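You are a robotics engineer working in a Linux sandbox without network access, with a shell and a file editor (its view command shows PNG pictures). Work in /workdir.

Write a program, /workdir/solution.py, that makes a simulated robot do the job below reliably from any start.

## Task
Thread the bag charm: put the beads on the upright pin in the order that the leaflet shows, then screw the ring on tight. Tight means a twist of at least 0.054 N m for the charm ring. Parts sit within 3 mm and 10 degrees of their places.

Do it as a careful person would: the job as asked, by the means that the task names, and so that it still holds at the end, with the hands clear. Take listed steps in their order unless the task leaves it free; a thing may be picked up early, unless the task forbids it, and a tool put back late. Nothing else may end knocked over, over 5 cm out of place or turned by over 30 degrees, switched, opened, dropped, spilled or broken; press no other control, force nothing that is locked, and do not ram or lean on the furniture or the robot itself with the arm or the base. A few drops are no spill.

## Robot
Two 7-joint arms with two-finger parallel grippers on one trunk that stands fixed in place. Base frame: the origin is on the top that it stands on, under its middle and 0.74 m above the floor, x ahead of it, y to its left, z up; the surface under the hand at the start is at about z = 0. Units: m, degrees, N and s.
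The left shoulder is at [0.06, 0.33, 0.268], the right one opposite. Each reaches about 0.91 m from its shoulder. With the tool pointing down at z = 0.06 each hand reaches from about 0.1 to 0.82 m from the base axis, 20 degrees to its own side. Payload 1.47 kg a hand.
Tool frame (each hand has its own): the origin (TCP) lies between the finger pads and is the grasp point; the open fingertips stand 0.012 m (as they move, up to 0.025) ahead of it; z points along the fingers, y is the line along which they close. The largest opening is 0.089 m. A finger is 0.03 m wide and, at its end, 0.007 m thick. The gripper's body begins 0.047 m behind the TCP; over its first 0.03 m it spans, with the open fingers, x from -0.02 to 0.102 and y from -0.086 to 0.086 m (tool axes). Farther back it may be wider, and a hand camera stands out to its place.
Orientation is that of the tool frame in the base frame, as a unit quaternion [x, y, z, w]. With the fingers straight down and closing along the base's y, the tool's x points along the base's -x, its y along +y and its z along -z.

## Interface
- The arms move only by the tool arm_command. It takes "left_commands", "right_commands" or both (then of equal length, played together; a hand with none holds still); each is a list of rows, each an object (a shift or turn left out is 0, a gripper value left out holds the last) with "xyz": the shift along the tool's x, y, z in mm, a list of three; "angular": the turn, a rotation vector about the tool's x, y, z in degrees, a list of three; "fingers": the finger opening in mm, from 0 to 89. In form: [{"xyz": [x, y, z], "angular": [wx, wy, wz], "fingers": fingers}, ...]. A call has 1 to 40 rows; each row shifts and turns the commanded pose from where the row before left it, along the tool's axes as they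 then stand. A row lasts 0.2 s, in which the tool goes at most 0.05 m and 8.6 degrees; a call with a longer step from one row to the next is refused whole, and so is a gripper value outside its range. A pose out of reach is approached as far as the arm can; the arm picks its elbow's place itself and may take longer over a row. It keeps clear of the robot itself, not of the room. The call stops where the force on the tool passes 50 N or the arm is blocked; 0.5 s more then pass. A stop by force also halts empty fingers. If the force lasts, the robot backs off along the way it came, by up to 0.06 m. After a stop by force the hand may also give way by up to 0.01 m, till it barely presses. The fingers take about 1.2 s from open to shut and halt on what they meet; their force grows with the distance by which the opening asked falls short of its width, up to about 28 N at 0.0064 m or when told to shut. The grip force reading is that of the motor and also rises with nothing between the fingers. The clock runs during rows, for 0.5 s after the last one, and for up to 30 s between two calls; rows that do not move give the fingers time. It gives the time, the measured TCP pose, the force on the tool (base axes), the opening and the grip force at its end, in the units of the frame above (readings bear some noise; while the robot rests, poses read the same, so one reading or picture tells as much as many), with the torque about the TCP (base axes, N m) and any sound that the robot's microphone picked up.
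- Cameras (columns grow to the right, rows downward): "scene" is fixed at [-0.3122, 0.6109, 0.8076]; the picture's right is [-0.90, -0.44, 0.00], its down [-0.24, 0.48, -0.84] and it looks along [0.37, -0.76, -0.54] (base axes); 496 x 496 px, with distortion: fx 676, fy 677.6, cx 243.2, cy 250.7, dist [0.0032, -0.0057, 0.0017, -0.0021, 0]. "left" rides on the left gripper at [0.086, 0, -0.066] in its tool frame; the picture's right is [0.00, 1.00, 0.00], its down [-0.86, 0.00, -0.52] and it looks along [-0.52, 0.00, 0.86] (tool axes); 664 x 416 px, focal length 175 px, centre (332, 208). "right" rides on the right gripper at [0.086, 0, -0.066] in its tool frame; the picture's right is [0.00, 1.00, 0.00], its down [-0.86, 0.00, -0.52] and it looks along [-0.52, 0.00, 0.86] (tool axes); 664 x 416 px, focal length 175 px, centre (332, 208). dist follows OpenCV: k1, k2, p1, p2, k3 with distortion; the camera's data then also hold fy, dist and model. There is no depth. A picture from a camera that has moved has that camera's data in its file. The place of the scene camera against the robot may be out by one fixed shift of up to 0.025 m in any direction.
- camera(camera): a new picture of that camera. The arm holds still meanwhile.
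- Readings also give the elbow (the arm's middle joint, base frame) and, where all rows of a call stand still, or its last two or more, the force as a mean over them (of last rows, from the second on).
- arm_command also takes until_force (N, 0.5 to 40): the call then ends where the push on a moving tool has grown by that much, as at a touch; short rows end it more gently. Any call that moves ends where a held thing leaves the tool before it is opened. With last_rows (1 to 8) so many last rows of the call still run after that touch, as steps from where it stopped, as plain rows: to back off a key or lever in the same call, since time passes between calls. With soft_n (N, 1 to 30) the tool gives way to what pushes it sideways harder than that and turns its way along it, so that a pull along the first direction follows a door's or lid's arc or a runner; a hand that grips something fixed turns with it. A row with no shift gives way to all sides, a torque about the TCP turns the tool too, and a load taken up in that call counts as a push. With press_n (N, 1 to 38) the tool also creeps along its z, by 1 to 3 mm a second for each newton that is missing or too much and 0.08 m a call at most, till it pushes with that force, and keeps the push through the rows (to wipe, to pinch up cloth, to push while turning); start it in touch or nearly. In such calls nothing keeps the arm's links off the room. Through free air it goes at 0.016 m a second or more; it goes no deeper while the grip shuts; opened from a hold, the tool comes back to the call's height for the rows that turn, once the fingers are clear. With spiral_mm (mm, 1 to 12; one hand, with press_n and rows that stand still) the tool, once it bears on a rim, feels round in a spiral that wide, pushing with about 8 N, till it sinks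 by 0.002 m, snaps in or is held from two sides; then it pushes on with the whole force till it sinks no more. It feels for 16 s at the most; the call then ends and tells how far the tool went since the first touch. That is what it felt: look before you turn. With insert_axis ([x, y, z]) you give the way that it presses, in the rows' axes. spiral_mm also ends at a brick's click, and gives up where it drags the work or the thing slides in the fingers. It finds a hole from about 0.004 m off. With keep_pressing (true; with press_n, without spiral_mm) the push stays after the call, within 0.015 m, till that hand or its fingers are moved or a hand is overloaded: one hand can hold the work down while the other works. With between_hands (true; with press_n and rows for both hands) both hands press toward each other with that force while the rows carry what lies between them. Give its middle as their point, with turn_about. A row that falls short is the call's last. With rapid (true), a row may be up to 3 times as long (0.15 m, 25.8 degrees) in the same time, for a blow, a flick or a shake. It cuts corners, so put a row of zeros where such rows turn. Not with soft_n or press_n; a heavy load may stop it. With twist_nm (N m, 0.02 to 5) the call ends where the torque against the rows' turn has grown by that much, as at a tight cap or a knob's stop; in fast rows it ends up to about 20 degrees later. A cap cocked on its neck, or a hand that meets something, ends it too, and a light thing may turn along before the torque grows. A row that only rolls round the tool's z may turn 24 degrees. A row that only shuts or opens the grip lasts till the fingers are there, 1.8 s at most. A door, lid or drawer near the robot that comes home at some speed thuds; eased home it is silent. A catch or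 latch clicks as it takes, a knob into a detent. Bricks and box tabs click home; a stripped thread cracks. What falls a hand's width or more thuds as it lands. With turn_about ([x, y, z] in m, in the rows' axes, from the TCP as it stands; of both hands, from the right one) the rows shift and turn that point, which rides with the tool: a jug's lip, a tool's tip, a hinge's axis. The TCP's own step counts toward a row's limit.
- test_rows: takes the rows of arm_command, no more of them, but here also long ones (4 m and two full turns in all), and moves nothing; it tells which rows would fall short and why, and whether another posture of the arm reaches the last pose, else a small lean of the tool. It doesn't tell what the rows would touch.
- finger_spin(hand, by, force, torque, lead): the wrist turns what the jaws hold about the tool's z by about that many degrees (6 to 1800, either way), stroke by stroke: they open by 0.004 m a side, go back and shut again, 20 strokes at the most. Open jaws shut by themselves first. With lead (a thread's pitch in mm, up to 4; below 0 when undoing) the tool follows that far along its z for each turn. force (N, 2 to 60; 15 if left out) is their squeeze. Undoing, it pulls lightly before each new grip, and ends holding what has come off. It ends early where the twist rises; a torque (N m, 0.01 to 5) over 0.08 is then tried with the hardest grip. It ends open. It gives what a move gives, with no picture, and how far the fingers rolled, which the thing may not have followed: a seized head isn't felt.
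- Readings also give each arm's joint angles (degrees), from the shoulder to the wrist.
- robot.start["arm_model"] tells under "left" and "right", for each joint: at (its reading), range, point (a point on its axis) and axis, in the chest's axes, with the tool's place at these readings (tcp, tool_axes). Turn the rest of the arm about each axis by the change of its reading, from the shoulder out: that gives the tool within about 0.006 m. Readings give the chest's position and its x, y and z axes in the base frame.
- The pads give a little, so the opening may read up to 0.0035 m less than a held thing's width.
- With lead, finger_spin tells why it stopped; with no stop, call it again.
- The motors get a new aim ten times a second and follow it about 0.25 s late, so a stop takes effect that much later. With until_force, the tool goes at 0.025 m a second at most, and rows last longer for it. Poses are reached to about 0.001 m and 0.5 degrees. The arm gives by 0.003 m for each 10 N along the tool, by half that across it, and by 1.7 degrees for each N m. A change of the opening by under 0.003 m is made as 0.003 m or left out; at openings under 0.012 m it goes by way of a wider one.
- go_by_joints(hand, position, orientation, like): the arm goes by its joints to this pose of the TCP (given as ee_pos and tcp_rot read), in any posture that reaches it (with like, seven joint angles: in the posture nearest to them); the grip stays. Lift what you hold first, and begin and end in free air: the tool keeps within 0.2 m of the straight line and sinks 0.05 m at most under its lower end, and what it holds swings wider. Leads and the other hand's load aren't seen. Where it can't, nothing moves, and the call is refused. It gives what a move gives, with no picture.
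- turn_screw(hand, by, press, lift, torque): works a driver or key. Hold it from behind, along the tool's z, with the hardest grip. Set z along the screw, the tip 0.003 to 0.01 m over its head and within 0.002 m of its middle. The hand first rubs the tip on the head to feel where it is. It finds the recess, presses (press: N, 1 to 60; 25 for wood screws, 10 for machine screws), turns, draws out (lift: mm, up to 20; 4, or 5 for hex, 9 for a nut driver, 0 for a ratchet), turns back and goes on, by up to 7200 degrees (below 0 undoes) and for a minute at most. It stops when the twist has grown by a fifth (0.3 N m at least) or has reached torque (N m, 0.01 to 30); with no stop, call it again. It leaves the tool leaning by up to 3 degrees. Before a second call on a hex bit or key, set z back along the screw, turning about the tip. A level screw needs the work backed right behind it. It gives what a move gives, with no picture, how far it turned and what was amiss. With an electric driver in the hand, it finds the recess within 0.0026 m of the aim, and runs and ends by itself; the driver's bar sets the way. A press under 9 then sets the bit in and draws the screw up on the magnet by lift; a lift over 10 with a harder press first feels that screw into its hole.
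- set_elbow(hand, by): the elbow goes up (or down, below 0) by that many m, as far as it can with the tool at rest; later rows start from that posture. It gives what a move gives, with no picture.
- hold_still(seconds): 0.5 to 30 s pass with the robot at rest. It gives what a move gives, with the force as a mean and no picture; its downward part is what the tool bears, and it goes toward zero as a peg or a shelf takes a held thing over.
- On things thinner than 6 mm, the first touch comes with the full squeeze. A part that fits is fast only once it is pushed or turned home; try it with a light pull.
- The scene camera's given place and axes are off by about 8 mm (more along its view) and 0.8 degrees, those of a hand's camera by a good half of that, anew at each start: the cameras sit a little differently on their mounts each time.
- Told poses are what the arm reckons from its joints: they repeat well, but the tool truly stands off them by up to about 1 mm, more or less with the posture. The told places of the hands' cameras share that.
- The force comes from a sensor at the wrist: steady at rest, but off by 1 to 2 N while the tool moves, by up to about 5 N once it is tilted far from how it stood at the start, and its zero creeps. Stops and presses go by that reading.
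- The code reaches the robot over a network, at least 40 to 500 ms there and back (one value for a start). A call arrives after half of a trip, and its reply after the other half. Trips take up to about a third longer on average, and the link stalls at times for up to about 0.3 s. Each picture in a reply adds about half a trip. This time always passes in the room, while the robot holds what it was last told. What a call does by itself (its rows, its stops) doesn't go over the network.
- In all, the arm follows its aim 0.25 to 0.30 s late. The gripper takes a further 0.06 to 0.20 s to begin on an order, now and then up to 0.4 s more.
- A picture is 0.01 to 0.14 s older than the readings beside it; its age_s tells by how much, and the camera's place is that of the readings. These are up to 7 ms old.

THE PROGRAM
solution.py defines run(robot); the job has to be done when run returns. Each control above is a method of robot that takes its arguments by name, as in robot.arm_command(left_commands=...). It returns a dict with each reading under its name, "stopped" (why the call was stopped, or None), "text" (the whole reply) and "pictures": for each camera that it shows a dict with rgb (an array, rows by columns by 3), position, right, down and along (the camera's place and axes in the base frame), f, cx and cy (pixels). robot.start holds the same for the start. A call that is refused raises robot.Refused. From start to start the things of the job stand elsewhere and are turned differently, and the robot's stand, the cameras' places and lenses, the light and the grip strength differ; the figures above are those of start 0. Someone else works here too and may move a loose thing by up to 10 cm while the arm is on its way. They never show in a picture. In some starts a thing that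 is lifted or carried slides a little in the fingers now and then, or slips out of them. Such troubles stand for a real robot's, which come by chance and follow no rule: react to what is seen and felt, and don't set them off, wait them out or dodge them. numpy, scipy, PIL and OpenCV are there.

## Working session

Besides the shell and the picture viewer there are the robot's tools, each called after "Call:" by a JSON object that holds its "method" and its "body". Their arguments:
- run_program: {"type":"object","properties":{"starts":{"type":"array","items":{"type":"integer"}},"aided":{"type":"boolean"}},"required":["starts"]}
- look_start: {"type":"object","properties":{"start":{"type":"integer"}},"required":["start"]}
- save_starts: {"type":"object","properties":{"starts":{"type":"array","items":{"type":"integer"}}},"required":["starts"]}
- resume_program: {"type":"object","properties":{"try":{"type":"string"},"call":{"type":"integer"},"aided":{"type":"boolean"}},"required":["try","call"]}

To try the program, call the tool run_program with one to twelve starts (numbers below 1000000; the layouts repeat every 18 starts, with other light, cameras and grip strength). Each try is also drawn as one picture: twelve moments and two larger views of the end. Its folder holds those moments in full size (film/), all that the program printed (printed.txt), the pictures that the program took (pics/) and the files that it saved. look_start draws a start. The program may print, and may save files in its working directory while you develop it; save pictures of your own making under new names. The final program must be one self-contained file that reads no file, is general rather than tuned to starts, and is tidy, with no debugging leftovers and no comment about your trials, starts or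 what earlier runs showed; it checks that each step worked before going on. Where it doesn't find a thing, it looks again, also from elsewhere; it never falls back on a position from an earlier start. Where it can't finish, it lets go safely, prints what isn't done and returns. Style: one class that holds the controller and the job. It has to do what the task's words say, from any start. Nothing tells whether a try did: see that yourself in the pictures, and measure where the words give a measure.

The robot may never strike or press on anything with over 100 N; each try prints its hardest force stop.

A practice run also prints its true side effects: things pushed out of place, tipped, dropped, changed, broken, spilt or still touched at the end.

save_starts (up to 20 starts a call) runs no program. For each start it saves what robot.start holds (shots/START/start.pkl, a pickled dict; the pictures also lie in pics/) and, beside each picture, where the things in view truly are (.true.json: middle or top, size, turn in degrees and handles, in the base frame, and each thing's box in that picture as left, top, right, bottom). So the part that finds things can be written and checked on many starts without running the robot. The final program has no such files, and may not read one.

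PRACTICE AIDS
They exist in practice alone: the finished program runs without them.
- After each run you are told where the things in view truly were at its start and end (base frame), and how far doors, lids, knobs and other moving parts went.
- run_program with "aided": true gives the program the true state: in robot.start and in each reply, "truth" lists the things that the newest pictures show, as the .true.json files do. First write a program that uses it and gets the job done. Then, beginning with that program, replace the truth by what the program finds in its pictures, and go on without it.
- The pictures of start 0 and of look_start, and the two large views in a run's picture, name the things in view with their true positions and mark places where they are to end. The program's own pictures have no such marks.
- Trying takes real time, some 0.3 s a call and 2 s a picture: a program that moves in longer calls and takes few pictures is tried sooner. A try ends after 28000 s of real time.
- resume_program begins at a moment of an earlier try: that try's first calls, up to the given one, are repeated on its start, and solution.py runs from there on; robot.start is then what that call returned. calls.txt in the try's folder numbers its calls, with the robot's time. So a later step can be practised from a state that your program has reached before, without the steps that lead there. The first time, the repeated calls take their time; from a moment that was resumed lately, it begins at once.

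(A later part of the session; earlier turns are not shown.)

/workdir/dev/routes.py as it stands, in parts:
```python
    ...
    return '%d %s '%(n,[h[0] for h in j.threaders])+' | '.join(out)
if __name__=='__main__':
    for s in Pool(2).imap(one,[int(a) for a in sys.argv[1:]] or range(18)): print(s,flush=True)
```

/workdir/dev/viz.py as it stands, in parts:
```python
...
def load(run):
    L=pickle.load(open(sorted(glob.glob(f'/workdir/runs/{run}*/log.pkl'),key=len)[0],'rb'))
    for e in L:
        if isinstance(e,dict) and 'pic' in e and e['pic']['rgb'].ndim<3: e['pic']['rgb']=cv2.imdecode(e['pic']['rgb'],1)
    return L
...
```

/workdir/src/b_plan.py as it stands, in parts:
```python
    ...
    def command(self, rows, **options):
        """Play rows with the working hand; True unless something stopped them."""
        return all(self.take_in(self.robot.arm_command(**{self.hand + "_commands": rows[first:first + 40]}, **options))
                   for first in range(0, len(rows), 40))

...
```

```bash
cd /workdir && cat src/c_see.py
```

```text
    # ------------------------------------------------------------------ pictures

    @staticmethod
    def pixels(view, points):
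        """Where the points show in a view: column and row."""
        seen = (points - view["position"]) @ view["axes"]
        return view["f"] * seen[..., :2] / np.maximum(seen[..., 2:], 1e-3) + [view["cx"] - 0.5, view["cy"] - 0.5]

    @staticmethod
    def rays(view, pixels):
        """The directions in which a view's pixels look."""
        slopes = (pixels - [view["cx"] - 0.5, view["cy"] - 0.5]) / view["f"]
        return slopes @ view["axes"].T[:2] + view["axes"][:, 2]

    @staticmethod
    def sample(image, pixels):
        return ndimage.map_coordinates(image, [pixels[..., 1], pixels[..., 0]], order=1, cval=np.nan)

    def beside(self, image, ends, offsets, count=8):
        """Samples along lines between pixels, one array for each offset to the lines' left."""
        first, run = ends[..., :1, :], np.diff(ends, axis=-2)
        left = run[..., ::-1] * [1, -1] / (np.linalg.norm(run, axis=-1, keepdims=True) + 1e-9)
        line = first + run * (np.arange(count)[:, None] + 0.5) / count
        return np.array([self.sample(image, line + offset * left) for offset in offsets])

    def contrast(self, image, ends, gaps, full):
        """How much brighter the image is left of each line than right of it, from -1 to 1."""
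        step = self.beside(image, ends, gaps) - self.beside(image, ends, np.negative(gaps))
        return np.nan_to_num(np.tanh(step / full)).mean((0, -1))

    def fit(self, score, guesses, spread, rounds=14):
        """The best numbers near the guesses and their score, by a random search that narrows."""
        best = np.atleast_2d(guesses)
        for narrowing in 0.72 ** np.arange(rounds):
            noise = narrowing * np.multiply(spread, self.random.normal(size=(240, len(spread))))
            tries = np.vstack([best, best[self.random.integers(len(best), size=240)] + noise])
            scores = score(tries)
            best = tries[np.argsort(-scores)[:8]]
        return best[0], scores.max()

    def calibrate(self, hand):
        """Find how the hand's camera sits on its mount, from the outline of the fingertips."""
        picture, (place, tool) = self.robot.start["pictures"][hand], self.pose(hand)
        opening = self.now[hand + "_grip_width"]
        edges = np.array([[(-15.4, 0, -30), (-15.4, 0, -3)], [(-13, 0, 0), (11, 0, 0)],
                          [(14, 2.5, 0), (14, 6.5, 0)], [(14, 7.5, -1), (14, 7.5, -15)]]) / 1000
        edges += [0, opening / 2, self.finger_reach(opening)]
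        edges = np.vstack([edges, edges[:, ::-1] * [1, -1, 1]])
        position = (picture["position"] - place) @ tool
        axes = tool.T @ np.column_stack([picture[name] for name in ("right", "down", "along")])
        grey = ndimage.gaussian_filter(picture["rgb"].mean(2), 0.7)

        def score(errors):
            rolled = Rotation.from_rotvec(errors[:, 3:] * axes[:, 2]).as_matrix() @ axes
            view = dict(picture, position=position + errors[:, None, None, :3], axes=rolled[:, None])
            return self.contrast(grey, self.pixels(view, edges), (1, 1.5, 5), 80).mean(1)

        error, _ = self.fit(score, np.zeros(4), (0.005, 0.005, 0.006, 0.01), 18)
        roll = Rotation.from_rotvec(error[3] * axes[:, 2]).as_matrix()
        self.mount[hand] = position + error[:3], roll @ axes

    def develop(self, picture, camera):
        """Make a view of a picture: true pose, even colours, and blanks where the robot is in the way."""
        view = dict(picture, axes=np.column_stack([picture[name] for name in ("right", "down", "along")]))
        if camera in HANDS:
            (place, tool), (position, axes) = self.pose(camera), self.mount[camera]
            view.update(position=place + tool @ position, axes=tool @ axes)
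        rgb = cv2.GaussianBlur(picture["rgb"].astype(np.float32), (0, 0), 0.6) + 1
        tints = (rgb / rgb.mean(2, keepdims=True))[(rgb.min(2) > 40) & (rgb.max(2) < 200)][::20]
        cast = np.median(tints, axis=0)
        for _ in range(5):
            cast = np.average(tints, axis=0, weights=1 / (((tints - cast) ** 2).sum(1) + 0.002) ** 2)
        view.update(self.layers(rgb / cast))
        view["blank"] = np.where(self.behind_robot(view, camera), np.nan, 0.0)
        return view

    @staticmethod
    def layers(rgb):
        rgb = np.nan_to_num(rgb, nan=1.0).astype(np.float32)
        return {"rgb": rgb, "hsv": cv2.cvtColor(rgb, cv2.COLOR_RGB2HSV), "light": np.log(rgb.mean(2))}

    def colours_at(self, view, points):
        pixels = self.pixels(view, points)
        return np.stack([self.sample(view["rgb"][..., i], pixels) for i in range(3)], -1)

    def behind_robot(self, view, camera):
        """Marks the pixels that show the robot itself."""
        height, width = view["rgb"].shape[:2]
        rays = self.rays(view, np.stack(np.meshgrid(np.arange(1.5, width, 4), np.arange(1.5, height, 4)), -1))
        rays /= np.linalg.norm(rays, axis=2, keepdims=True)
        balls = [(x, y, z, 0.046) for x, y, *_ in self.pedestal_posts(FLANGE) for z in np.arange(0.03, 0.3, 0.03)]
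        for hand in HANDS:
            joints, opening = self.now[hand + "_joint angles"], self.now[hand + "_grip_width"]
            centres, radii = self.body(hand, np.array([joints]), opening)
            keep = (radii < 0.01) | (np.arange(len(radii)) < len(ARM_BALLS)) | (hand != camera)
            balls += list(np.column_stack([centres[0], radii])[keep])
        offsets, radii = np.array(balls)[:, :3] - view["position"], np.array(balls)[:, 3]
        hidden = (rays @ offsets.T > np.sqrt(np.abs((offsets ** 2).sum(1) - radii ** 2))).any(2)
        if camera in HANDS:
            hidden[int(0.7 * len(hidden)):, int(0.2 * width / 4):int(0.8 * width / 4)] = True
        return cv2.resize(hidden.astype(np.uint8), (width, height)) > 0

    def look(self):
        return self.develop(self.robot.camera(camera=self.hand)["pictures"][self.hand], self.hand)

    @staticmethod
    def tinted(view, hue, within, saturation):
        """How well each pixel has this hue and at least this saturation, from 0 to 1."""
        off = np.abs((view["hsv"][..., 0] - hue + 180) % 360 - 180)
        return np.clip(3 - 2 * off / within, 0, 1) * np.clip(view["hsv"][..., 1] / saturation, 0, 1) ** 2

    # ------------------------------------------------------------------ station and leaflet

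    def placed(self, points, frames):
        """Points given in each of the frames (x, y, heading), in the base frame."""
        x, y, heading = np.reshape(np.transpose(frames), (3, -1) + (1,) * (np.ndim(points) - 1))
        return (points[..., :1] * self.level(heading) + points[..., 1:2] * self.level(heading + 90)
                + points[..., 2:] * UP + np.stack([x, y, 0 * x], -1))

    def box_outline(self, view, frames, box, top):
        """The outline of a flat box of the station as lines between pixels, for each frame."""
        corners = np.array([(box[0] + x * box[2], box[1] + y * box[3], top)
                            for x, y in ((1, -1), (1, 1), (-1, 1), (-1, -1), (1, -1))])
        ends = self.placed(np.stack([corners[:-1], corners[1:]], 1), frames)
        facing = np.cross(view["position"] - ends[:, :, 0], ends[:, :, 1] - ends[:, :, 0])[..., 2] > 0
        ends[facing, :, 2] = 0.0
        return self.pixels(view, ends)

    def fit_station(self, views, guesses, spread):
        """The station's frame near the guesses: a wooden block between two dark mats. And its score."""
        layers = [(view, self.tinted(view, 30, 14, 0.35) + view["blank"], view["blank"] - view["light"])
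                  for view in views]

        def score(frames):
            block = mats = 0.0
            for view, wood, dark in layers:
                block += self.contrast(wood, self.box_outline(view, frames, BLOCK, BLOCK_TOP), (1, 4), 1.0).mean(1)
                for mat in MATS:
                    mats += self.contrast(dark, self.box_outline(view, frames, mat, MAT_TOP), (1, 4), 0.3).mean(1)
            return np.maximum(block, 0.01) * (0.2 * len(views) + mats) / len(views) ** 2

        return self.fit(score, guesses, (spread, spread, 600 * spread))

    def find_station(self, view):
        """The likeliest frame of the station in a view, and its score."""
        grid = np.stack(np.meshgrid(np.arange(-0.3, 1, 0.005), np.arange(-1.1, 1.1, 0.005), [0.02]), -1)[:, :, 0]
        wood = np.nan_to_num(self.sample(self.tinted(view, 30, 14, 0.35) + view["blank"], self.pixels(view, grid)))
        spot = ndimage.gaussian_filter(wood, 3) - 1.5 * ndimage.gaussian_filter(wood, 11)
        peaks = spot == ndimage.maximum_filter(spot, 15)
        return max((self.fit_station([view], [(x, y, turn) for turn in range(0, 360, 10)], 0.01)
                    for x, y, _ in grid[peaks][np.argsort(-spot[peaks])[:3]]), key=lambda found: found[1])

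    def on_leaflet(self, across, up, frames):
        """Points of the leaflet's face in the base frame, for each frame of its lower edge."""
        slope = np.radians(LEAFLET_SLOPE)
        return self.placed(np.stack([across, up * np.cos(slope), up * np.sin(slope)], -1), frames)

    def fit_leaflet(self, views, guesses):
        """The leaflet's frame near the guesses, and its score.

        It is known by the lines between its panels and by the gold disc in the last one.
        """
        lines = np.array([[(x, ROWS[0]), (x, ROWS[-1])] for x in COLUMNS]
                         + [[(x, y), (0.0, y)] for y in ROWS[:-1] for x in COLUMNS[[0, -1]]])
        disc = 0.02 * self.level(np.arange(0, 360, 45)) + [COLUMNS[-2:].mean(), ROWS[-2:].mean() - 0.006, 0]
        golds = [self.tinted(view, 42, 8, 0.45) + view["blank"] for view in views]
        for blur, spread in ((4, 0.012), (1.2, 0.004)):
            layers = [self.thin_lines(view, blur) for view in views]

            def score(frames):
                ends, total = self.on_leaflet(lines[..., 0], lines[..., 1], frames), 0.0
                spots = self.on_leaflet(disc[:, 0], disc[:, 1], frames)
                for view, layer, gold in zip(views, layers, golds):
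                    pixels = self.pixels(view, ends)
                    turn = np.exp(-2j * np.radians(self.bearing(np.diff(pixels, axis=-2))))
                    total += np.nan_to_num((self.beside(layer, pixels, [0], 16)[0] * turn).real).mean((1, 2))
                    total += 0.04 * np.nan_to_num(self.sample(gold, self.pixels(view, spots))).mean(1)
                return total

            guesses, quality = self.fit(score, guesses, (spread, spread, 200 * spread), 8)
        return guesses, quality

    @staticmethod
    def thin_lines(view, blur):
        """Thin dark lines as complex numbers: how clear they are, and twice their direction."""
        xx, yy, xy = (ndimage.gaussian_filter(view["light"], 1.2, order=order) for order in ((0, 2), (2, 0), (1, 1)))
        turn = yy - xx - 2j * xy
        depth = ndimage.grey_closing(view["light"], size=7) - view["light"]
        lines = turn / (np.abs(turn) + 0.005) * np.tanh(depth / 0.06) * (xx + yy > 0)
        return ndimage.gaussian_filter(lines, blur) + view["blank"]

    def find_leaflet(self, views):
        """Search for the leaflet behind the mats."""
        across, back, turn = np.mgrid[-0.25:0.25:0.02, 0.03:0.3:0.015, -32:33:4].reshape(3, -1)
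        places = self.placed(np.column_stack([across, back, 0 * turn]), self.station)[0]
        return self.fit_leaflet(views, np.column_stack([places[:, :2], self.station[2] + turn]))

    def drawn_bead(self, patch, paper):
        """The bead drawn somewhere in a patch, on paper of that colour; None if it is too washed out to tell."""
        hue, saturation, value = np.moveaxis(self.layers(patch / paper)["hsv"], -1, 0)
        colour = ndimage.grey_erosion(saturation * np.minimum(1, value / 0.4), 5)
        if colour.max() > 0.2:
            return min(HUES, key=lambda kind: abs(self.wrap(hue.flat[colour.argmax()] - HUES[kind])))
        darkest = ndimage.grey_dilation(value, 7).min()
        return None if colour.max() > 0.12 else "black" if darkest < 0.4 else "white"

    def panel_patches(self, panel):
        """Grids in mm round where a panel shows its bead, in the drawing and in the corner, and on bare paper."""
        (across, up), right, top = np.mgrid[-12:13, -6:13] / 1000, COLUMNS[panel % 4 + 1], ROWS[panel // 4]
        return np.vstack([self.on_leaflet(across + right - left, up + top - down, self.leaflet)
                          for left, down in ((0.0505, 0.035), (0.0105, 0.009), (0.022, 0.045))])

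    def read_panel(self, views, panel):
        """The bead in a panel of the leaflet, or None unless sharp views agree on it."""
        (*patches, paper), votes = self.panel_patches(panel), {}
        for view, patch in itertools.product(views, patches):
            pixels = self.pixels(view, np.array([patch, paper])).reshape(2, -1, 2)
            if np.isfinite(self.sample(view["blank"], pixels)).all():
                name = self.drawn_bead(self.colours_at(view, patch), np.median(self.colours_at(view, paper), (0, 1)))
                sharpness = np.linalg.eigvalsh(np.cov(pixels[0].T))[0] / 11
                votes[name] = votes.get(name, 0.0) + (min(sharpness, 1.5) if name else 0.0)
        best = max(votes, key=votes.get, default=None)
        return best if best and 4 * votes[best] - 3 * sum(votes.values()) > 0.6 else None

    # ------------------------------------------------------------------ parts

    def ground_at(self, point):
        """The height of what a part at this point stands on."""
        return max([top for box, top in zip(MATS + (BLOCK,), (MAT_TOP, MAT_TOP, BLOCK_TOP))
                    if self.box_distance(point, box, 1.0) < 0.001], default=0.0)

    def in_sight(self, eye, points):
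        """Which of the points neither the leaflet, the pin, its block nor a post of the robot hides from the eye."""
        line = points + np.linspace(0.0, 0.9, 40)[:, None, None] * (eye - points)
        posts, _ = self.post_distance(line, np.vstack([self.robot_posts(), self.pin_posts()]))
        clear = np.minimum(posts.min(-1), self.box_distance(line, BLOCK, BLOCK_TOP)) > -0.002
        if self.leaflet is not None:
            clear &= self.leaflet_distance(line, self.leaflet) > -0.002
        return clear.all(0)

    @staticmethod
    def attitudes(kind):
        """The ways to rest that a part's outline tells apart: tilt, and yaw or the heading towards which it tilts."""
        upright = [(0, 90 if kind in SQUARE else 1)]
        spans = {"ring": [(0, 180), (104, 360)], "gold": [(0, 1), (90, 180)]}.get(kind, upright)
        return [(tilt, yaw) for tilt, end in spans for yaw in range(0, end, 10 if tilt else 5)]

    def solids(self, kind):
        """An upright part as convex clouds of points, about its middle; for the ring, that of its nut."""
        width, height = SIZE[kind]
        rim = self.level(np.arange(0, 360, 20))
        if kind in ROUND:
            levels = np.linspace(-height / 2, height / 2, 7)
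            return [np.vstack([np.sqrt(width ** 2 / 4 - z ** 2) * rim + z * UP for z in levels])]
        if kind == "ring":
            spokes = self.level(np.arange(0, 361, 30))
            wire = (0.0097 * spokes[:, [0, 2, 1]] + 0.0165 * UP)[:, None] + 0.0018 * np.vstack([np.eye(3), -np.eye(3)])
            return [np.vstack([width / 2 * rim + z * UP for z in (-0.005, 0.005)]), *np.hstack([wire[:-1], wire[1:]])]
        if kind in SQUARE:
            rim = np.sqrt(2) * self.level(np.arange(45, 360, 90))
        return [np.vstack([width / 2 * rim + z * UP for z in (-height / 2, height / 2)])]

    def silhouette(self, kind, tilt, yaw, eye, level):
        """How a part covers a map in mm at this level over its foot, seen from an eye that far from the foot."""
        turn = Rotation.from_euler("ZYZ", (yaw, tilt, 90 * (tilt > 0)), degrees=True).as_matrix()
        clouds = [(cloud @ turn.T, 255) for cloud in self.solids(kind)]
        middle = -clouds[0][0][:, 2].min() * UP
        if kind != "ring":
            end = np.sign(eye @ turn[:, 2]) * SIZE[kind][1] / 2 * UP
            clouds.append(((HOLE / 2 * self.level(np.arange(0, 360, 30)) + end) @ turn.T, 80))
        canvas = np.zeros((4 * 65, 4 * 65), np.uint8)
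        for cloud, shade in clouds:
            rays = np.vstack([MAP_LIFT * UP, cloud + middle]) - eye
            flat = rays[:, :2] * (level - eye[2]) / rays[:, 2:]
            outline = cv2.convexHull(np.int32(16 * (4000 * (flat[1:] - flat[0]) + 129.5)))
            cv2.fillConvexPoly(canvas, outline, shade, shift=4)
        shape = cv2.resize(canvas, (65, 65), interpolation=cv2.INTER_AREA) / np.float32(255)
        return cv2.GaussianBlur(shape, (0, 0), np.hypot(5.5 * np.linalg.norm(eye), 0.8))

    @staticmethod
    def goldness(top, rim):
        """How far a pale blob's colours speak for gold that glares: brighter than white, and with a warm rim."""
        warmth = np.percentile((rim[:, 0] - rim[:, 2]) / (rim[:, 0] + 30), 75)
        return np.clip((np.median(top, 0).min() - GLARE) / 1500 + warmth / 2 - 0.07, -0.1, 0.05)

    def kinds_by_colour(self, top, rim):
        """The kinds of part that may have these colours, each with a bonus to its likeness."""
        hue, saturation, _ = self.layers(np.median(top, 0)[None, None])["hsv"][0, 0]
        glare = max(np.median(top, 0).min() - GLARE, 0)
        if saturation < 0.13 or glare:
            return dict(dict.fromkeys(("gold", "ring"), self.goldness(top, rim)), white=-glare / 400)
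        name = min(HUES, key=lambda kind: abs(self.wrap(hue - HUES[kind])))
        if name not in ("gold", "yellow"):
            return {name: 0.0}
        yellowness = min((hue - 44.5) / 3, (saturation - 0.42) / 0.1)
        return {"gold": 0.0, "ring": 0.0, "yellow": 0.04 * np.clip(yellowness, -1, 1)}

    def match(self, view, patch, foot, kinds):
        """The kind, place and attitude of the part that best explains a patch of a level map about this foot."""
        eye, found = view["position"] - foot, []
        for kind, bonus in kinds.items():
            for tilt, yaw in self.attitudes(kind):
                shape = self.silhouette(kind, tilt, yaw, eye, MAT_TOP + MAP_LIFT - foot[2])
                overlap = cv2.matchTemplate(patch, shape, cv2.TM_CCORR) / np.linalg.norm(shape) / np.linalg.norm(patch)
                row, column = np.add(np.unravel_index(overlap[1:-1, 1:-1].argmax(), overlap[2:, 2:].shape), 1)
                near = overlap[row - 1:row + 2, column - 1:column + 2]
                nudge = [(c - a) / max(2 * (2 * b - a - c), 1e-4) for a, b, c in (near[1], near[:, 1])]
                shift = np.clip(nudge, -1, 1) + [column, row] - len(overlap) // 2
                found.append({"kind": kind, "tilt": tilt, "yaw": yaw, "at": foot + np.r_[shift, 0] / 1000,
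                              "likeness": near[1, 1] + bonus - 0.03 * (tilt > 0)})
        best = max(found, key=lambda part: part["likeness"])
        rival = max([part["likeness"] for part in found if part["kind"] != best["kind"]], default=0.0)
        return dict(best, lead=min(best["likeness"] - rival, 0.03))

    def hole_axis(self, view, part):
        """The direction from a bead's middle to the darkest pit on it, and how deep that looks."""
        radius = SIZE[part["kind"]][1] / 2
        middle, steps = part["at"] + radius * UP, np.mgrid[-24:25, -24:25, :1].T[0] / 2000
        facing = Rotation.align_vectors([view["position"] - middle], [UP])[0].as_matrix()
        light = ndimage.grey_opening(self.layers(self.colours_at(view, middle + steps @ facing.T))["light"], 7)
        xx, yy, xy = (ndimage.gaussian_filter(light, 2.6, order=order) for order in ((0, 2), (2, 0), (1, 1)))
        pits = 2 * (xx + yy - np.hypot(xx - yy, 2 * xy)) * (np.linalg.norm(steps, axis=2) < radius)
        step = steps.reshape(-1, 3)[pits.argmax()]
        return facing @ (step + np.sqrt(abs(radius ** 2 - step @ step)) * UP) / radius, pits.max()

    def judge(self, view, part):
        """Add to a part its range, longer in a slanting view, a bead's tilt by its hole, and whether that is sure."""
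        eye, (axis, depth) = view["position"] - part["at"], self.hole_axis(view, part)
        part["range"] = eye @ eye / eye[2]
        outlined = part["kind"] in ("ring", "gold")
        part["sure"] = part["range"] < FAIR_RANGE and (outlined or depth > 0.05)
        if part["kind"] == "gold" and part["sure"] and not part["tilt"] and (depth < 0.05 or axis[2] < 0.8):
            part["likeness"] -= 0.1
        if outlined:
            return part
        if not part["sure"]:
            return dict(part, tilt=90 * (part["range"] < CLOSE_RANGE and (depth < 0.03 or axis[2] < 0.88)))
        if part["kind"] in SQUARE and axis[2] < 0.6:
            return dict(part, tilt=90, yaw=self.bearing(axis) + self.wrap(part["yaw"] - self.bearing(axis), 90))
        if part["kind"] in ROUND and axis[2] < 0.88:
            return dict(part, tilt=np.clip(np.degrees(np.arccos(axis[2])), 43, 90), yaw=self.bearing(axis))
        return part

    def blobs(self, flat):
        """The bead-sized blobs in a level map: row, column, the blob cut out, and the kinds that it may be."""
        rgb, light, saturation = flat["rgb"], flat["light"], flat["hsv"][..., 1]
        pale, dark = light - 3 * np.maximum(saturation - 0.12, 0), -light - saturation
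        gold, *tints = (self.tinted(flat, hue, within, 0.12) * np.sqrt(np.ptp(rgb, axis=2) / 60)
                        for hue, within in ((48, 22), (186, 25), (266, 25), (346, 20)))
        gold = np.where(rgb.min(2) > GLARE, ndimage.grey_closing(gold, 9), gold)
        gold_on_wood = self.tinted(flat, 47, 9, 0.3)
        maps = [(light, 0.08, 90), (pale, 0.15, 75), (dark, 0.2, 90)]
        maps += [(tint, 0.25, 55) for tint in [gold, gold_on_wood] + tints]
        for shown, least, closed in maps:
            spot = cv2.GaussianBlur(shown, (0, 0), 4) - cv2.GaussianBlur(shown, (0, 0), 8)
            for row, column, inner, rim, outer in self.peaks(spot, least / 2):
                inside, outside = np.percentile(shown[inner], 30), np.percentile(shown[outer], closed)
                if inside - outside > least:
                    kinds = {"black": 0.0} if shown is dark else self.kinds_by_colour(rgb[inner], rgb[rim])
                    window = shown[row - 40:row + 41, column - 40:column + 41]
                    yield row, column, self.cut_out(window, inside, outside), kinds

    def white_rounds(self, flat):
        """Row, column and clearness of the outlines of white beads, which show even on ground as pale as they are."""
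        rgb, light, saturation = flat["rgb"], flat["light"], flat["hsv"][..., 1]
        slope = ndimage.gaussian_filter(light, 1, order=(0, 1)) + 1j * ndimage.gaussian_filter(light, 1, order=(1, 0))
        edges = slope ** 2 / (abs(slope) ** 2 + 0.012 ** 2)
        cells = np.add.outer(1j * np.arange(-11, 12), np.arange(-11, 12))
        band = np.exp(-(abs(cells) - 8.2) ** 2)
        circle = band / band.sum() * np.exp(2j * np.angle(cells))
        roundness = cv2.filter2D(edges.real, -1, circle.real) + cv2.filter2D(edges.imag, -1, circle.imag)
        for row, column, inner, rim, outer in self.peaks(roundness, 0.6):
            if (np.median(saturation[inner]) < 0.11 and self.goldness(rgb[inner], rgb[rim]) < -0.04
                    and np.median(light[inner]) > np.median(light[outer]) - 0.05):
                yield row, column, roundness[row, column]

    def peaks(self, spot, least):
        """Row and column of the peaks of a level map, and the cells on a bead there, on its rim and round it."""
        tops, circle = (spot == ndimage.maximum_filter(spot, 15)) & (spot > least), self.level(np.arange(0, 360, 18))
        for cell in np.argwhere(tops[40:-40, 40:-40]) + 40:
            yield *cell, *(tuple(np.rint(cell + radius * circle[:, :2]).astype(int).T) for radius in (4.7, 7.4, 12))

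    def foot_under(self, view, point, height):
        """The foot of a part which the view shows at this point of the level map, `height` over that foot."""
        ray = point - view["position"]
        feet = [point + ray * (top + height - point[2]) / ray[2] - height * UP for top in (BLOCK_TOP, MAT_TOP, 0.0)]
        return next(foot for foot in feet if self.ground_at(foot) > foot[2] - 0.001)

    def shows(self, view, foot, radius):
        """True if the view looks down on all within the radius round this place."""
        around, offset = foot + MAP_LIFT * UP + radius * self.level(np.arange(0, 360, 30)), view["position"] - foot
        return (np.hypot(*offset[:2]) < offset[2] + 0.03 and self.in_sight(view["position"], around).all()
                and np.isfinite(self.sample(view["blank"], self.pixels(view, around))).all())

    def find_parts(self, view, middle):
        """The parts that a view shows within 0.25 m of the middle."""
        steps = np.arange(-290, 291) / 1000
        grid = middle * [1, 1, 0] + np.stack(np.meshgrid(steps, steps, [MAT_TOP + MAP_LIFT]), -1)[:, :, 0]
        flat, found = self.layers(self.colours_at(view, grid)), []
        for row, column, patch, kinds in self.blobs(flat):
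            foot = self.foot_under(view, grid[row, column], MAP_LIFT)
            if self.shows(view, foot, 0.008):
                found.append(self.match(view, patch, foot, kinds))
        for row, column, clearness in self.white_rounds(flat):
            foot = self.foot_under(view, grid[row, column], MAP_LIFT)
            if (clearness > 0.72 or foot[2] < MAT_TOP / 2) and self.shows(view, foot, 0.008):
                found.append(dict(kind="white", tilt=0, yaw=0, at=foot, likeness=0.87 + clearness / 15, lead=0.01))
        farthest = max(0.3, np.linalg.norm((middle - self.pin)[:2]) + 0.12)
        found = [self.judge(view, part) for part in found
                 if 0.011 < np.linalg.norm((part["at"] - self.pin)[:2]) < farthest]
        found = [part for part in found if part["likeness"] > (0.85 if part["at"][2] > MAT_TOP / 2 else 0.9)]
        found.sort(key=lambda part: -part["likeness"])
        return [part for i, part in enumerate(found)
                if all(np.linalg.norm(part["at"] - better["at"]) > 0.011 for better in found[:i])]

    @staticmethod
    def cut_out(window, inside, outside):
        """The blob in the middle of a window, scaled from the level outside it to the level inside."""
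        patch = np.clip((window - outside) / (inside - outside), 0, 1.2)
        blobs, _ = ndimage.label(cv2.GaussianBlur(patch, (0, 0), 1.5) > 0.35)
        own = blobs == np.bincount(blobs[35:46, 35:46].ravel(), minlength=2)[1:].argmax() + 1
        patch = patch * ndimage.binary_dilation(ndimage.binary_fill_holes(own), iterations=3) + 1e-6
        return cv2.GaussianBlur(np.float32(patch), (0, 0), 0.8)

    def slopes(self, view, points):
        """The edges met along the last axis of a grid of points STRIP_STEP apart, by colour, from -1 to 1."""
        shades = np.log(self.colours_at(view, points))
        return np.tanh(np.nan_to_num(ndimage.gaussian_filter1d(shades, 1.5, axis=-2, order=1)) / 0.04)

    def pin_offset(self, view):
        """The level direction across a view of the pin, how far along it the pin's end stands, and how surely.

        The end, with a bead close under it, is the line about which the view is most like its mirror image.
        """
        across = self.level(self.bearing(self.pin - view["position"]) + 90)
        up, out = STRIP_STEP * np.mgrid[-110:20:3, -80:81][..., None]
        edges = ndimage.gaussian_filter1d(self.slopes(view, self.pin + up * UP + out * across), 2, axis=0)
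        columns = np.arange(-30, 31)
        reach = 45 if self.stack_top > PIN_TOP - 0.035 else 14
        likeness = -np.sum([edges[:, 80 + columns - k] * edges[:, 80 + columns + k] for k in range(2, reach)], 0)
        likeness = likeness.mean((0, 2)) * np.exp(-(columns / 45) ** 2)
        return across, columns[likeness.argmax()] * STRIP_STEP, likeness.max()

    def held_likeness(self, view, aheads):
        """How well the edges between the fingers suit the held part, for each of these steps ahead of the toe."""
        kind, (forward, left) = self.held["kind"], self.level(self.heading() + np.array([0, 90]))
        aside, ahead = STRIP_STEP * np.mgrid[-28:29, -110:111][..., None]
        edges = self.slopes(view, self.where() + MAP_LIFT * UP + ahead * forward + aside * left)
        rim = np.sqrt(SIZE[kind][0] ** 2 / 4 - (kind not in SQUARE) * aside[:, :1] ** 2) / STRIP_STEP
        return -np.mean([edges[:, 110 + aheads - k] * edges[:, 110 + aheads + k] * np.exp(-((k - rim) / 6) ** 2)
                         for k in range(8, 50)], axis=(0, 1, 3))
```

```bash
cd /workdir && cat > dev/plain.py <<'EOF'
import sys,json,glob,cv2,numpy as np,re
# plain.py RUN first last out [cols] : the program's pictures, with the call they belong to
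def pics(run):
    calls=[l.split() for l in open(f'runs/{run}/calls.txt') if 'camera' in l]
    F=sorted([f for f in glob.glob(f'runs/{run}/pics/*.png') if '/000_' not in f],key=lambda f:int(f.split('/')[-1].split('_')[0]))
    return [(f,json.load(open(f[:-4]+'.json')),c) for f,c in zip(F,calls)]
if __name__=='__main__':
    run,a,b,out=sys.argv[1],int(sys.argv[2]),int(sys.argv[3]),sys.argv[4]; cols=int(sys.argv[5]) if len(sys.argv)>5 else 6
    ims=[]
    for i,(f,j,c) in list(enumerate(pics(run)))[a:b]:
        im=cv2.imread(f)[10:310,182:482]; im=cv2.resize(im,(1500//cols,1500//cols),interpolation=cv2.INTER_AREA if cols>5 else cv2.INTER_CUBIC)
        cv2.putText(im,'%d c%s t%s %s'%(i,c[0],c[1].split('.')[0],f.split('_')[-1][0]),(3,14),0,0.5,(0,0,255),2); ims.append(im)
        print(i,c[:2],f.split('/')[-1],j['position'],j['along'])
    while len(ims)%cols: ims.append(ims[0]*0)
    cv2.imwrite(out,np.vstack([np.hstack(ims[i:i+cols]) for i in range(0,len(ims),cols)]))
EOF
python dev/plain.py 039_start63 0 48 /tmp/m.png 8 | cut -c1-90
```

```text
0 ['8', '14.2'] 010_right.png [0.21, -0.1705, 0.4552] [-0.0611, -0.2317, -0.9709]
1 ['13', '23.4'] 017_left.png [0.1936, -0.0447, 0.3267] [-0.0739, -0.2306, -0.9703]
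2 ['16', '26.8'] 020_left.png [0.1914, -0.2932, 0.326] [-0.0717, -0.2347, -0.9695]
3 ['21', '46.2'] 027_left.png [0.2019, -0.1203, 0.1854] [0.0831, -0.2236, -0.9711]
4 ['36', '73.2'] 046_left.png [0.2278, -0.2689, 0.2457] [-0.1191, -0.2097, -0.9705]
5 ['38', '75.1'] 048_left.png [0.1658, -0.234, 0.2464] [-0.1188, -0.2092, -0.9707]
6 ['63', '133.4'] 082_right.png [0.1259, -0.4429, 0.1837] [-0.08, 0.2213, -0.9719]
7 ['76', '154.8'] 097_right.png [0.1773, -0.3452, 0.2457] [-0.1569, 0.1829, -0.9706]
8 ['78', '156.7'] 099_right.png [0.2312, -0.2994, 0.245] [-0.1571, 0.1829, -0.9705]
9 ['99', '208.1'] 125_left.png [0.1481, -0.1285, 0.1861] [-0.1369, -0.2005, -0.9701]
10 ['112', '230.9'] 140_left.png [0.2277, -0.2693, 0.2462] [-0.1196, -0.2104, -0.9703]
11 ['114', '232.8'] 142_left.png [0.1674, -0.2356, 0.2463] [-0.1156, -0.2009, -0.9727]
12 ['136', '284.4'] 168_right.png [0.2062, -0.4838, 0.1836] [0.0407, 0.2358, -0.9709]
13 ['152', '314.8'] 186_right.png [0.2104, -0.2472, 0.2447] [-0.0017, -0.2406, -0.9706]
14 ['154', '316.6'] 188_right.png [0.1407, -0.247, 0.2447] [-0.0027, -0.2414, -0.9704]
15 ['175', '368.1'] 212_left.png [0.1281, -0.1701, 0.1858] [-0.1422, -0.199, -0.9696]
16 ['187', '389.0'] 225_left.png [0.2279, -0.2702, 0.2466] [-0.1191, -0.2055, -0.9714]
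17 ['189', '391.0'] 227_left.png [0.1669, -0.2349, 0.2465] [-0.118, -0.2083, -0.971]
18 ['212', '446.5'] 252_right.png [0.1437, -0.434, 0.1843] [0.0394, 0.2371, -0.9707]
19 ['224', '467.5'] 265_right.png [0.1679, -0.3455, 0.2453] [-0.1215, 0.2078, -0.9706]
20 ['226', '469.4'] 267_right.png [0.2289, -0.3093, 0.2454] [-0.1168, 0.2007, -0.9727]
21 ['249', '523.7'] 292_right.png [0.2086, -0.1647, 0.1839] [0.0377, -0.2351, -0.9712]
22 ['263', '548.5'] 307_right.png [0.2236, -0.2613, 0.2448] [-0.0827, -0.2246, -0.9709]
23 ['265', '550.4'] 309_right.png [0.1582, -0.2374, 0.2456] [-0.0829, -0.2248, -0.9709]
24 ['285', '596.7'] 330_right.png [0.1234, -0.4599, 0.1837] [-0.1819, 0.1509, -0.9717]
25 ['300', '623.4'] 346_right.png [0.2277, -0.27, 0.2448] [-0.1172, -0.2067, -0.9714]
26 ['302', '625.3'] 348_right.png [0.1667, -0.2351, 0.2451] [-0.1184, -0.2061, -0.9714]
27 ['325', '677.3'] 373_right.png [0.2103, -0.42, 0.1847] [-0.0855, 0.2179, -0.9723]
28 ['341', '707.8'] 390_right.png [0.2236, -0.2616, 0.2443] [-0.082, -0.2272, -0.9704]
29 ['343', '709.8'] 392_right.png [0.1576, -0.238, 0.2452] [-0.083, -0.2202, -0.9719]
30 ['382', '776.1'] 432_right.png [0.1416, -0.4213, 0.2453] [0.0447, 0.2348, -0.971]
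31 ['388', '788.5'] 439_left.png [0.1951, -0.1207, 0.2468] [-0.0566, -0.2324, -0.971]
32 ['393', '798.1'] 444_right.png [0.263, -0.3876, 0.246] [-0.0673, 0.2297, -0.9709]
33 ['400', '811.9'] 451_right.png [-0.017, -0.2579, 0.2449] [0.24, -0.0248, -0.9704]
34 ['407', '826.9'] 459_left.png [0.2567, -0.2073, 0.2471] [0.0006, -0.2405, -0.9707]
35 ['411', '835.6'] 463_left.png [0.2505, 0.0074, 0.2461] [-0.1491, -0.1873, -0.9709]
36 ['418', '854.9'] 470_right.png [0.2128, 0.0167, 0.1433] [-0.2093, -0.5681, -0.7959]
37 ['435', '889.3'] 488_right.png [0.1057, 0.0205, 0.1603] [-0.1859, -0.1601, -0.9694]
38 ['444', '912.8'] 498_left.png [0.1735, -0.0904, 0.1829] [-0.0047, -0.0096, -1.0]
39 ['469', '971.3'] 524_right.png [0.2011, -0.1846, 0.184] [-0.139, 0.1957, -0.9708]
40 ['475', '989.9'] 530_left.png [0.2228, -0.2282, 0.1585] [-0.2596, 0.447, -0.8561]
41 ['481', '1005.6'] 536_left.png [0.1967, -0.1203, 0.1859] [-0.1404, -0.1926, -0.9712]
42 ['485', '1015.6'] 541_right.png [0.2103, -0.5039, 0.2445] [0.091, 0.2196, -0.9713]
43 ['491', '1028.0'] 547_left.png [0.0882, -0.0474, 0.2464] [-0.1759, -0.1653, -0.9704]
44 ['495', '1037.0'] 551_left.png [0.2689, -0.0348, 0.2464] [-0.0903, -0.2255, -0.97]
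45 ['499', '1047.0'] 555_right.png [0.1119, -0.5393, 0.2456] [0.1604, 0.1682, -0.9726]
46 ['506', '1065.9'] 562_left.png [0.1366, -0.0799, 0.158] [0.2573, -0.4505, -0.8549]
47 ['541', '1152.7'] 599_left.png [0.1869, -0.1193, 0.1853] [-0.0388, -0.2372, -0.9707]
```

View /tmp/m.png

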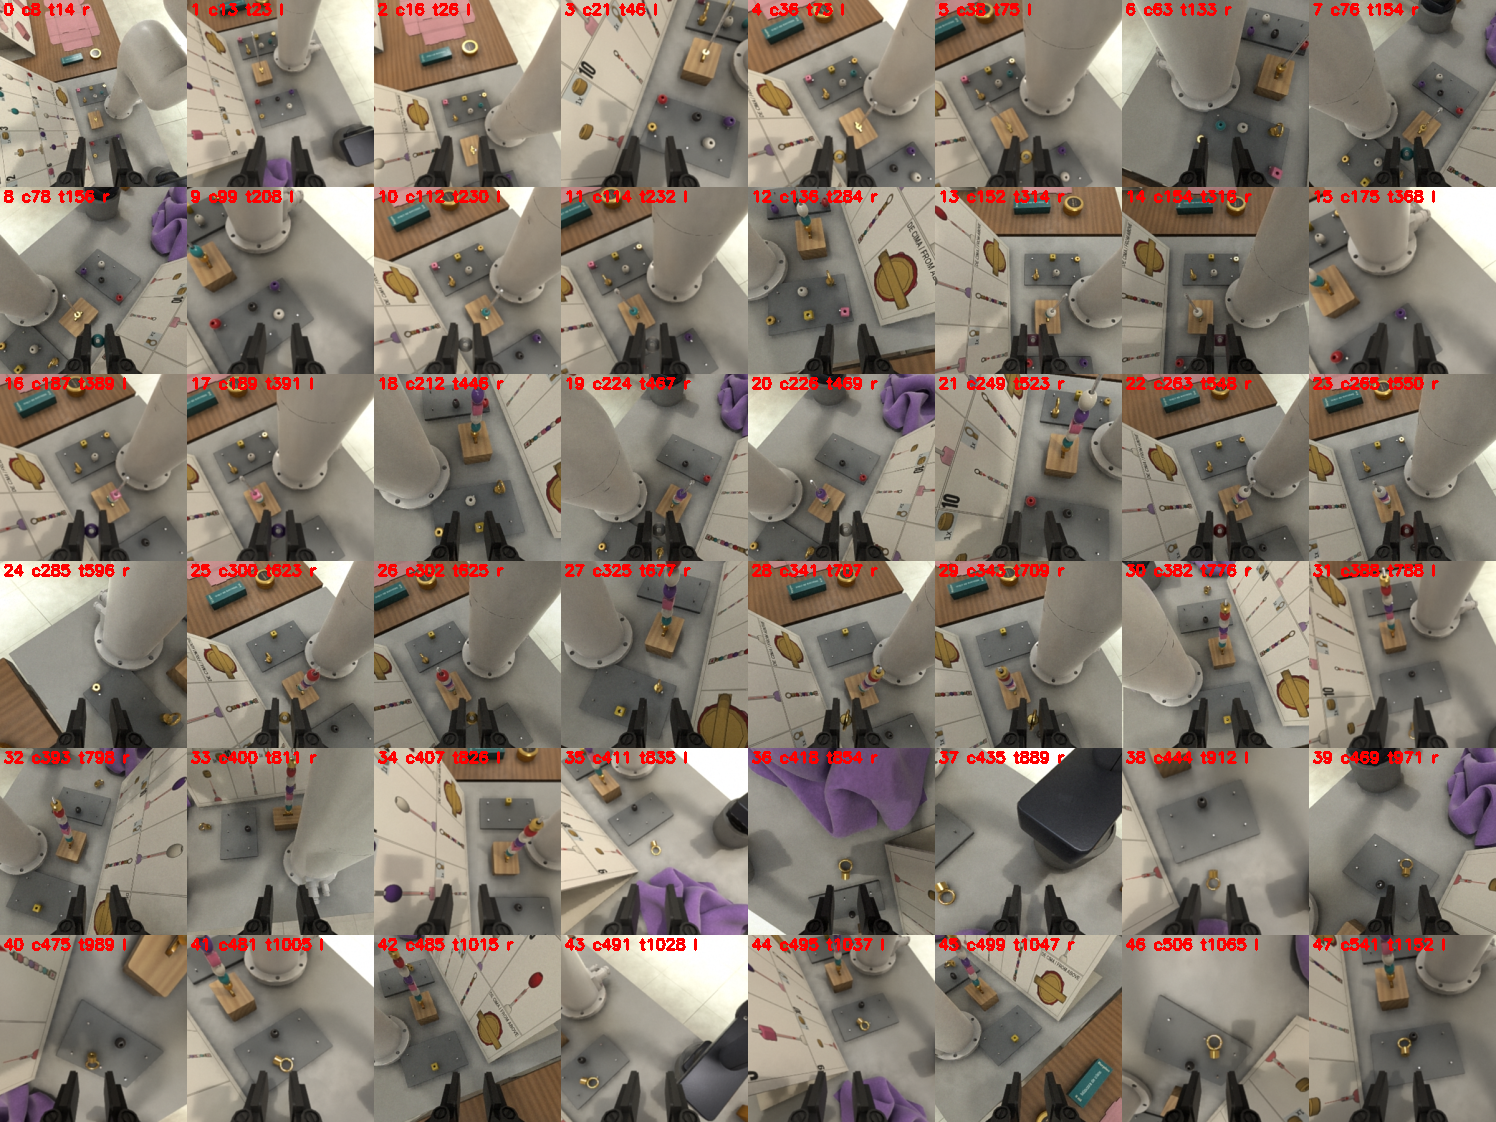

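```bash
cd /workdir && python dev/plain.py 039_start63 48 104 /tmp/m.png 8 >/dev/null; sed -n 343,382p runs/039_start63/calls.txt | tr '\n' ';'; echo; grep -n "" runs/039_start62/calls.txt | tail -95 | cut -d: -f2 | tr '\n' ';' | sed 's/arm_command/a/g'
```

```text
343 709.8 s camera;344 711.2 s arm_command;345 712.8 s arm_command;346 715.1 s arm_command;347 716.6 s arm_command;348 717.9 s arm_command;349 718.8 s arm_command;350 720.6 s arm_command;351 722.5 s arm_command;352 723.5 s arm_command;353 725.2 s arm_command;354 727.0 s arm_command;355 727.9 s arm_command;356 729.7 s arm_command;357 731.6 s arm_command;358 732.6 s arm_command;359 734.3 s arm_command;360 736.1 s arm_command;361 737.1 s arm_command;362 738.6 s arm_command;363 740.2 s arm_command;364 741.7 s arm_command;365 743.7 s arm_command;366 744.6 s arm_command;367 746.3 s arm_command;368 748.1 s arm_command;369 749.2 s arm_command;370 750.5 s arm_command;371 751.9 s arm_command;372 755.7 s arm_command;373 757.0 s arm_command;374 758.3 s arm_command;375 760.5 s arm_command;376 762.4 s arm_command;377 765.0 s go_by_joints;378 767.3 s go_by_joints;379 769.6 s go_by_joints;380 771.9 s go_by_joints;381 775.9 s arm_command;382 776.1 s camera;
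333 649.8 s a;334 651.2 s a;335 653.3 s a;336 656.0 s a;337 659.2 s a;338 663.9 s a;339 665.7 s a;340 670.2 s a;341 671.4 s a;342 673.1 s a;343 674.7 s a;344 676.1 s a;345 677.2 s a;346 678.0 s a;347 680.3 s go_by_joints;348 682.1 s go_by_joints;349 683.2 s a;350 684.4 s a;351 687.3 s a;352 688.1 s a;353 689.5 s a;354 696.2 s a;355 697.4 s a;356 701.5 s a;357 703.2 s a;358 711.1 s a;359 712.5 s a;360 716.6 s a;361 718.0 s a;362 726.1 s a;363 727.3 s a;364 731.4 s a;365 732.8 s a;366 740.7 s a;367 742.1 s a;368 746.2 s a;369 747.4 s a;370 755.3 s a;371 756.5 s a;372 760.6 s a;373 762.0 s a;374 771.3 s a;375 772.7 s a;376 776.8 s a;377 778.2 s a;378 786.0 s a;379 787.3 s a;380 791.3 s a;381 793.0 s a;382 801.0 s a;383 802.6 s a;384 806.7 s a;385 807.9 s a;386 815.8 s a;387 816.8 s a;388 820.9 s a;389 822.5 s a;390 830.8 s a;391 832.0 s a;392 836.0 s a;393 837.5 s a;394 846.4 s a;395 847.6 s a;396 851.7 s a;397 853.3 s a;398 861.1 s a;399 862.6 s a;400 866.6 s a;401 868.1 s a;402 875.9 s a;403 877.2 s a;404 881.2 s a;405 882.9 s a;406 890.7 s a;407 892.1 s a;408 896.2 s a;409 897.6 s a;410 906.1 s a;411 907.3 s a;412 911.4 s a;413 913.0 s a;414 919.2 s a;415 920.3 s a;416 921.3 s a;417 922.8 s a;418 924.0 s a;419 925.4 s go_by_joints;420 926.2 s a;421 928.9 s a;422 929.7 s a;423 931.4 s a;424 937.1 s a;425 938.1 s a;426 939.6 s a;427 941.2 s a;
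```

View /tmp/m.png

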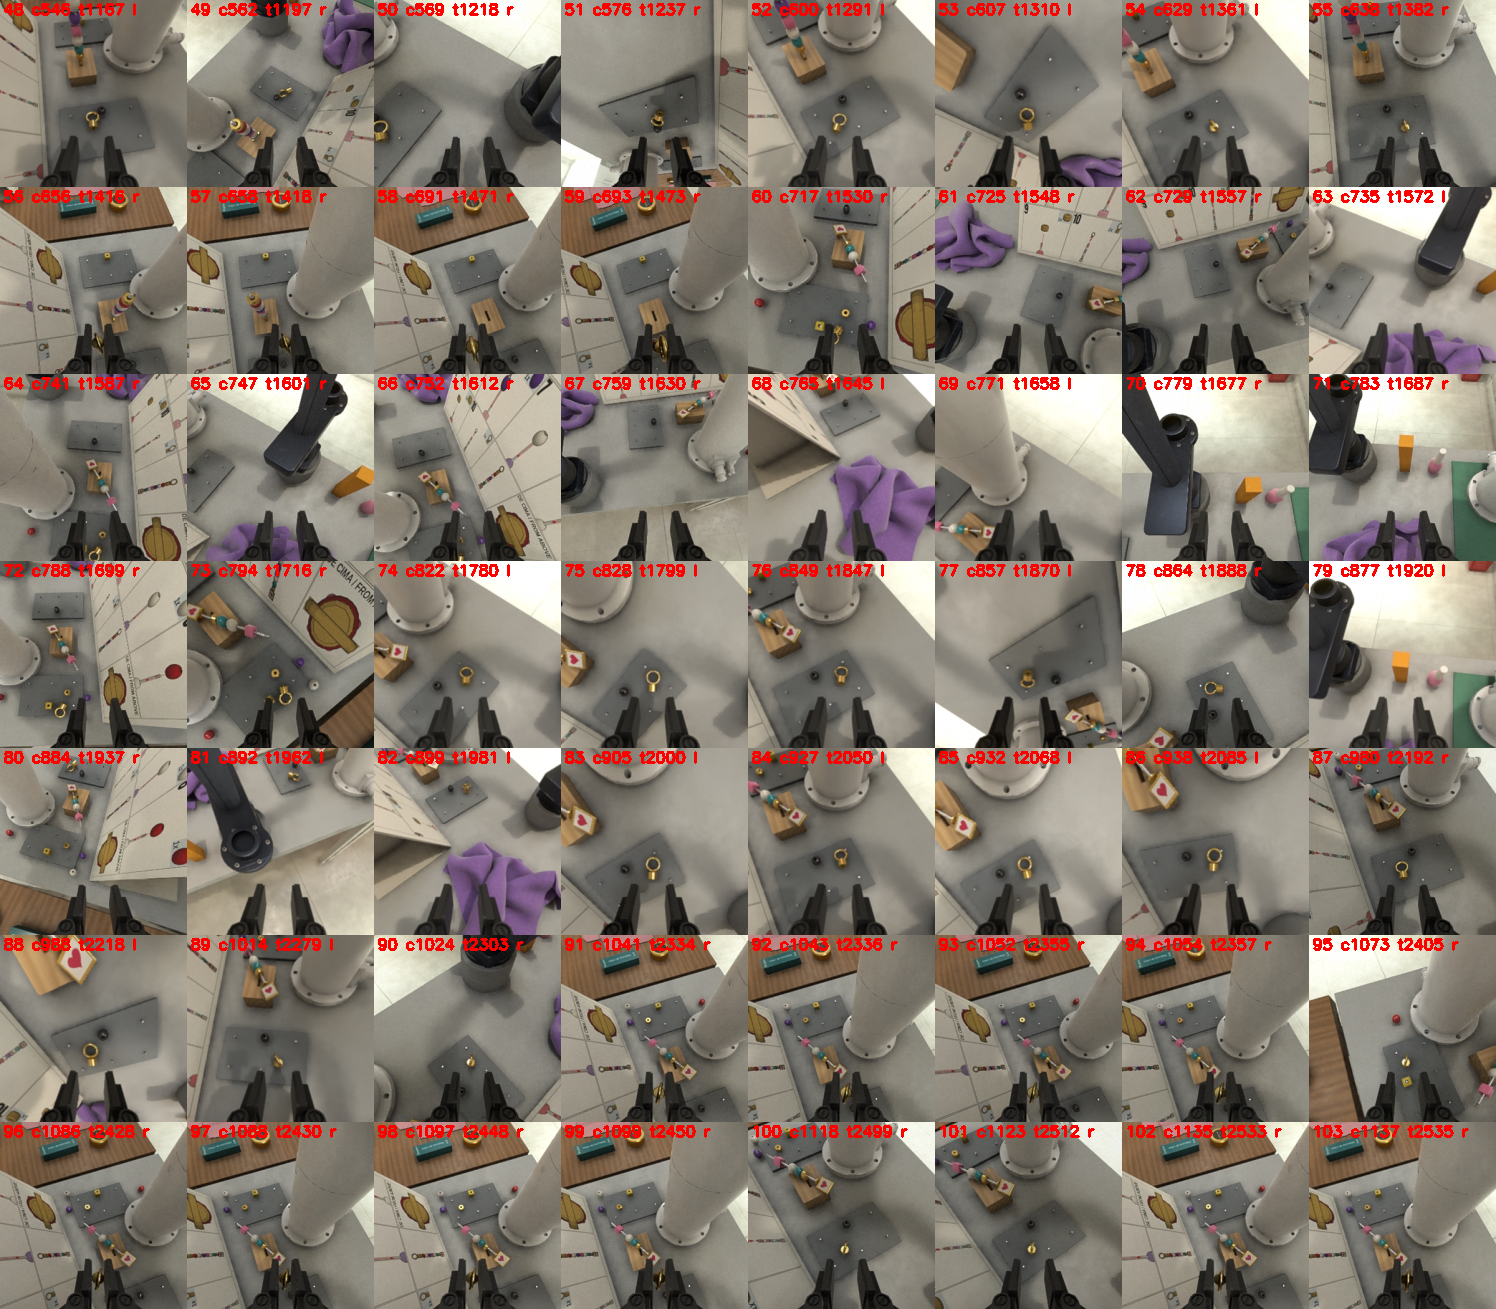

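```bash
cd /workdir && python dev/plain.py 039_start71 24 80 /tmp/m.png 8 >/dev/null; python dev/plain.py 039_start68 18 58 /tmp/m2.png 8 >/dev/null
```

```text
(no output)
```

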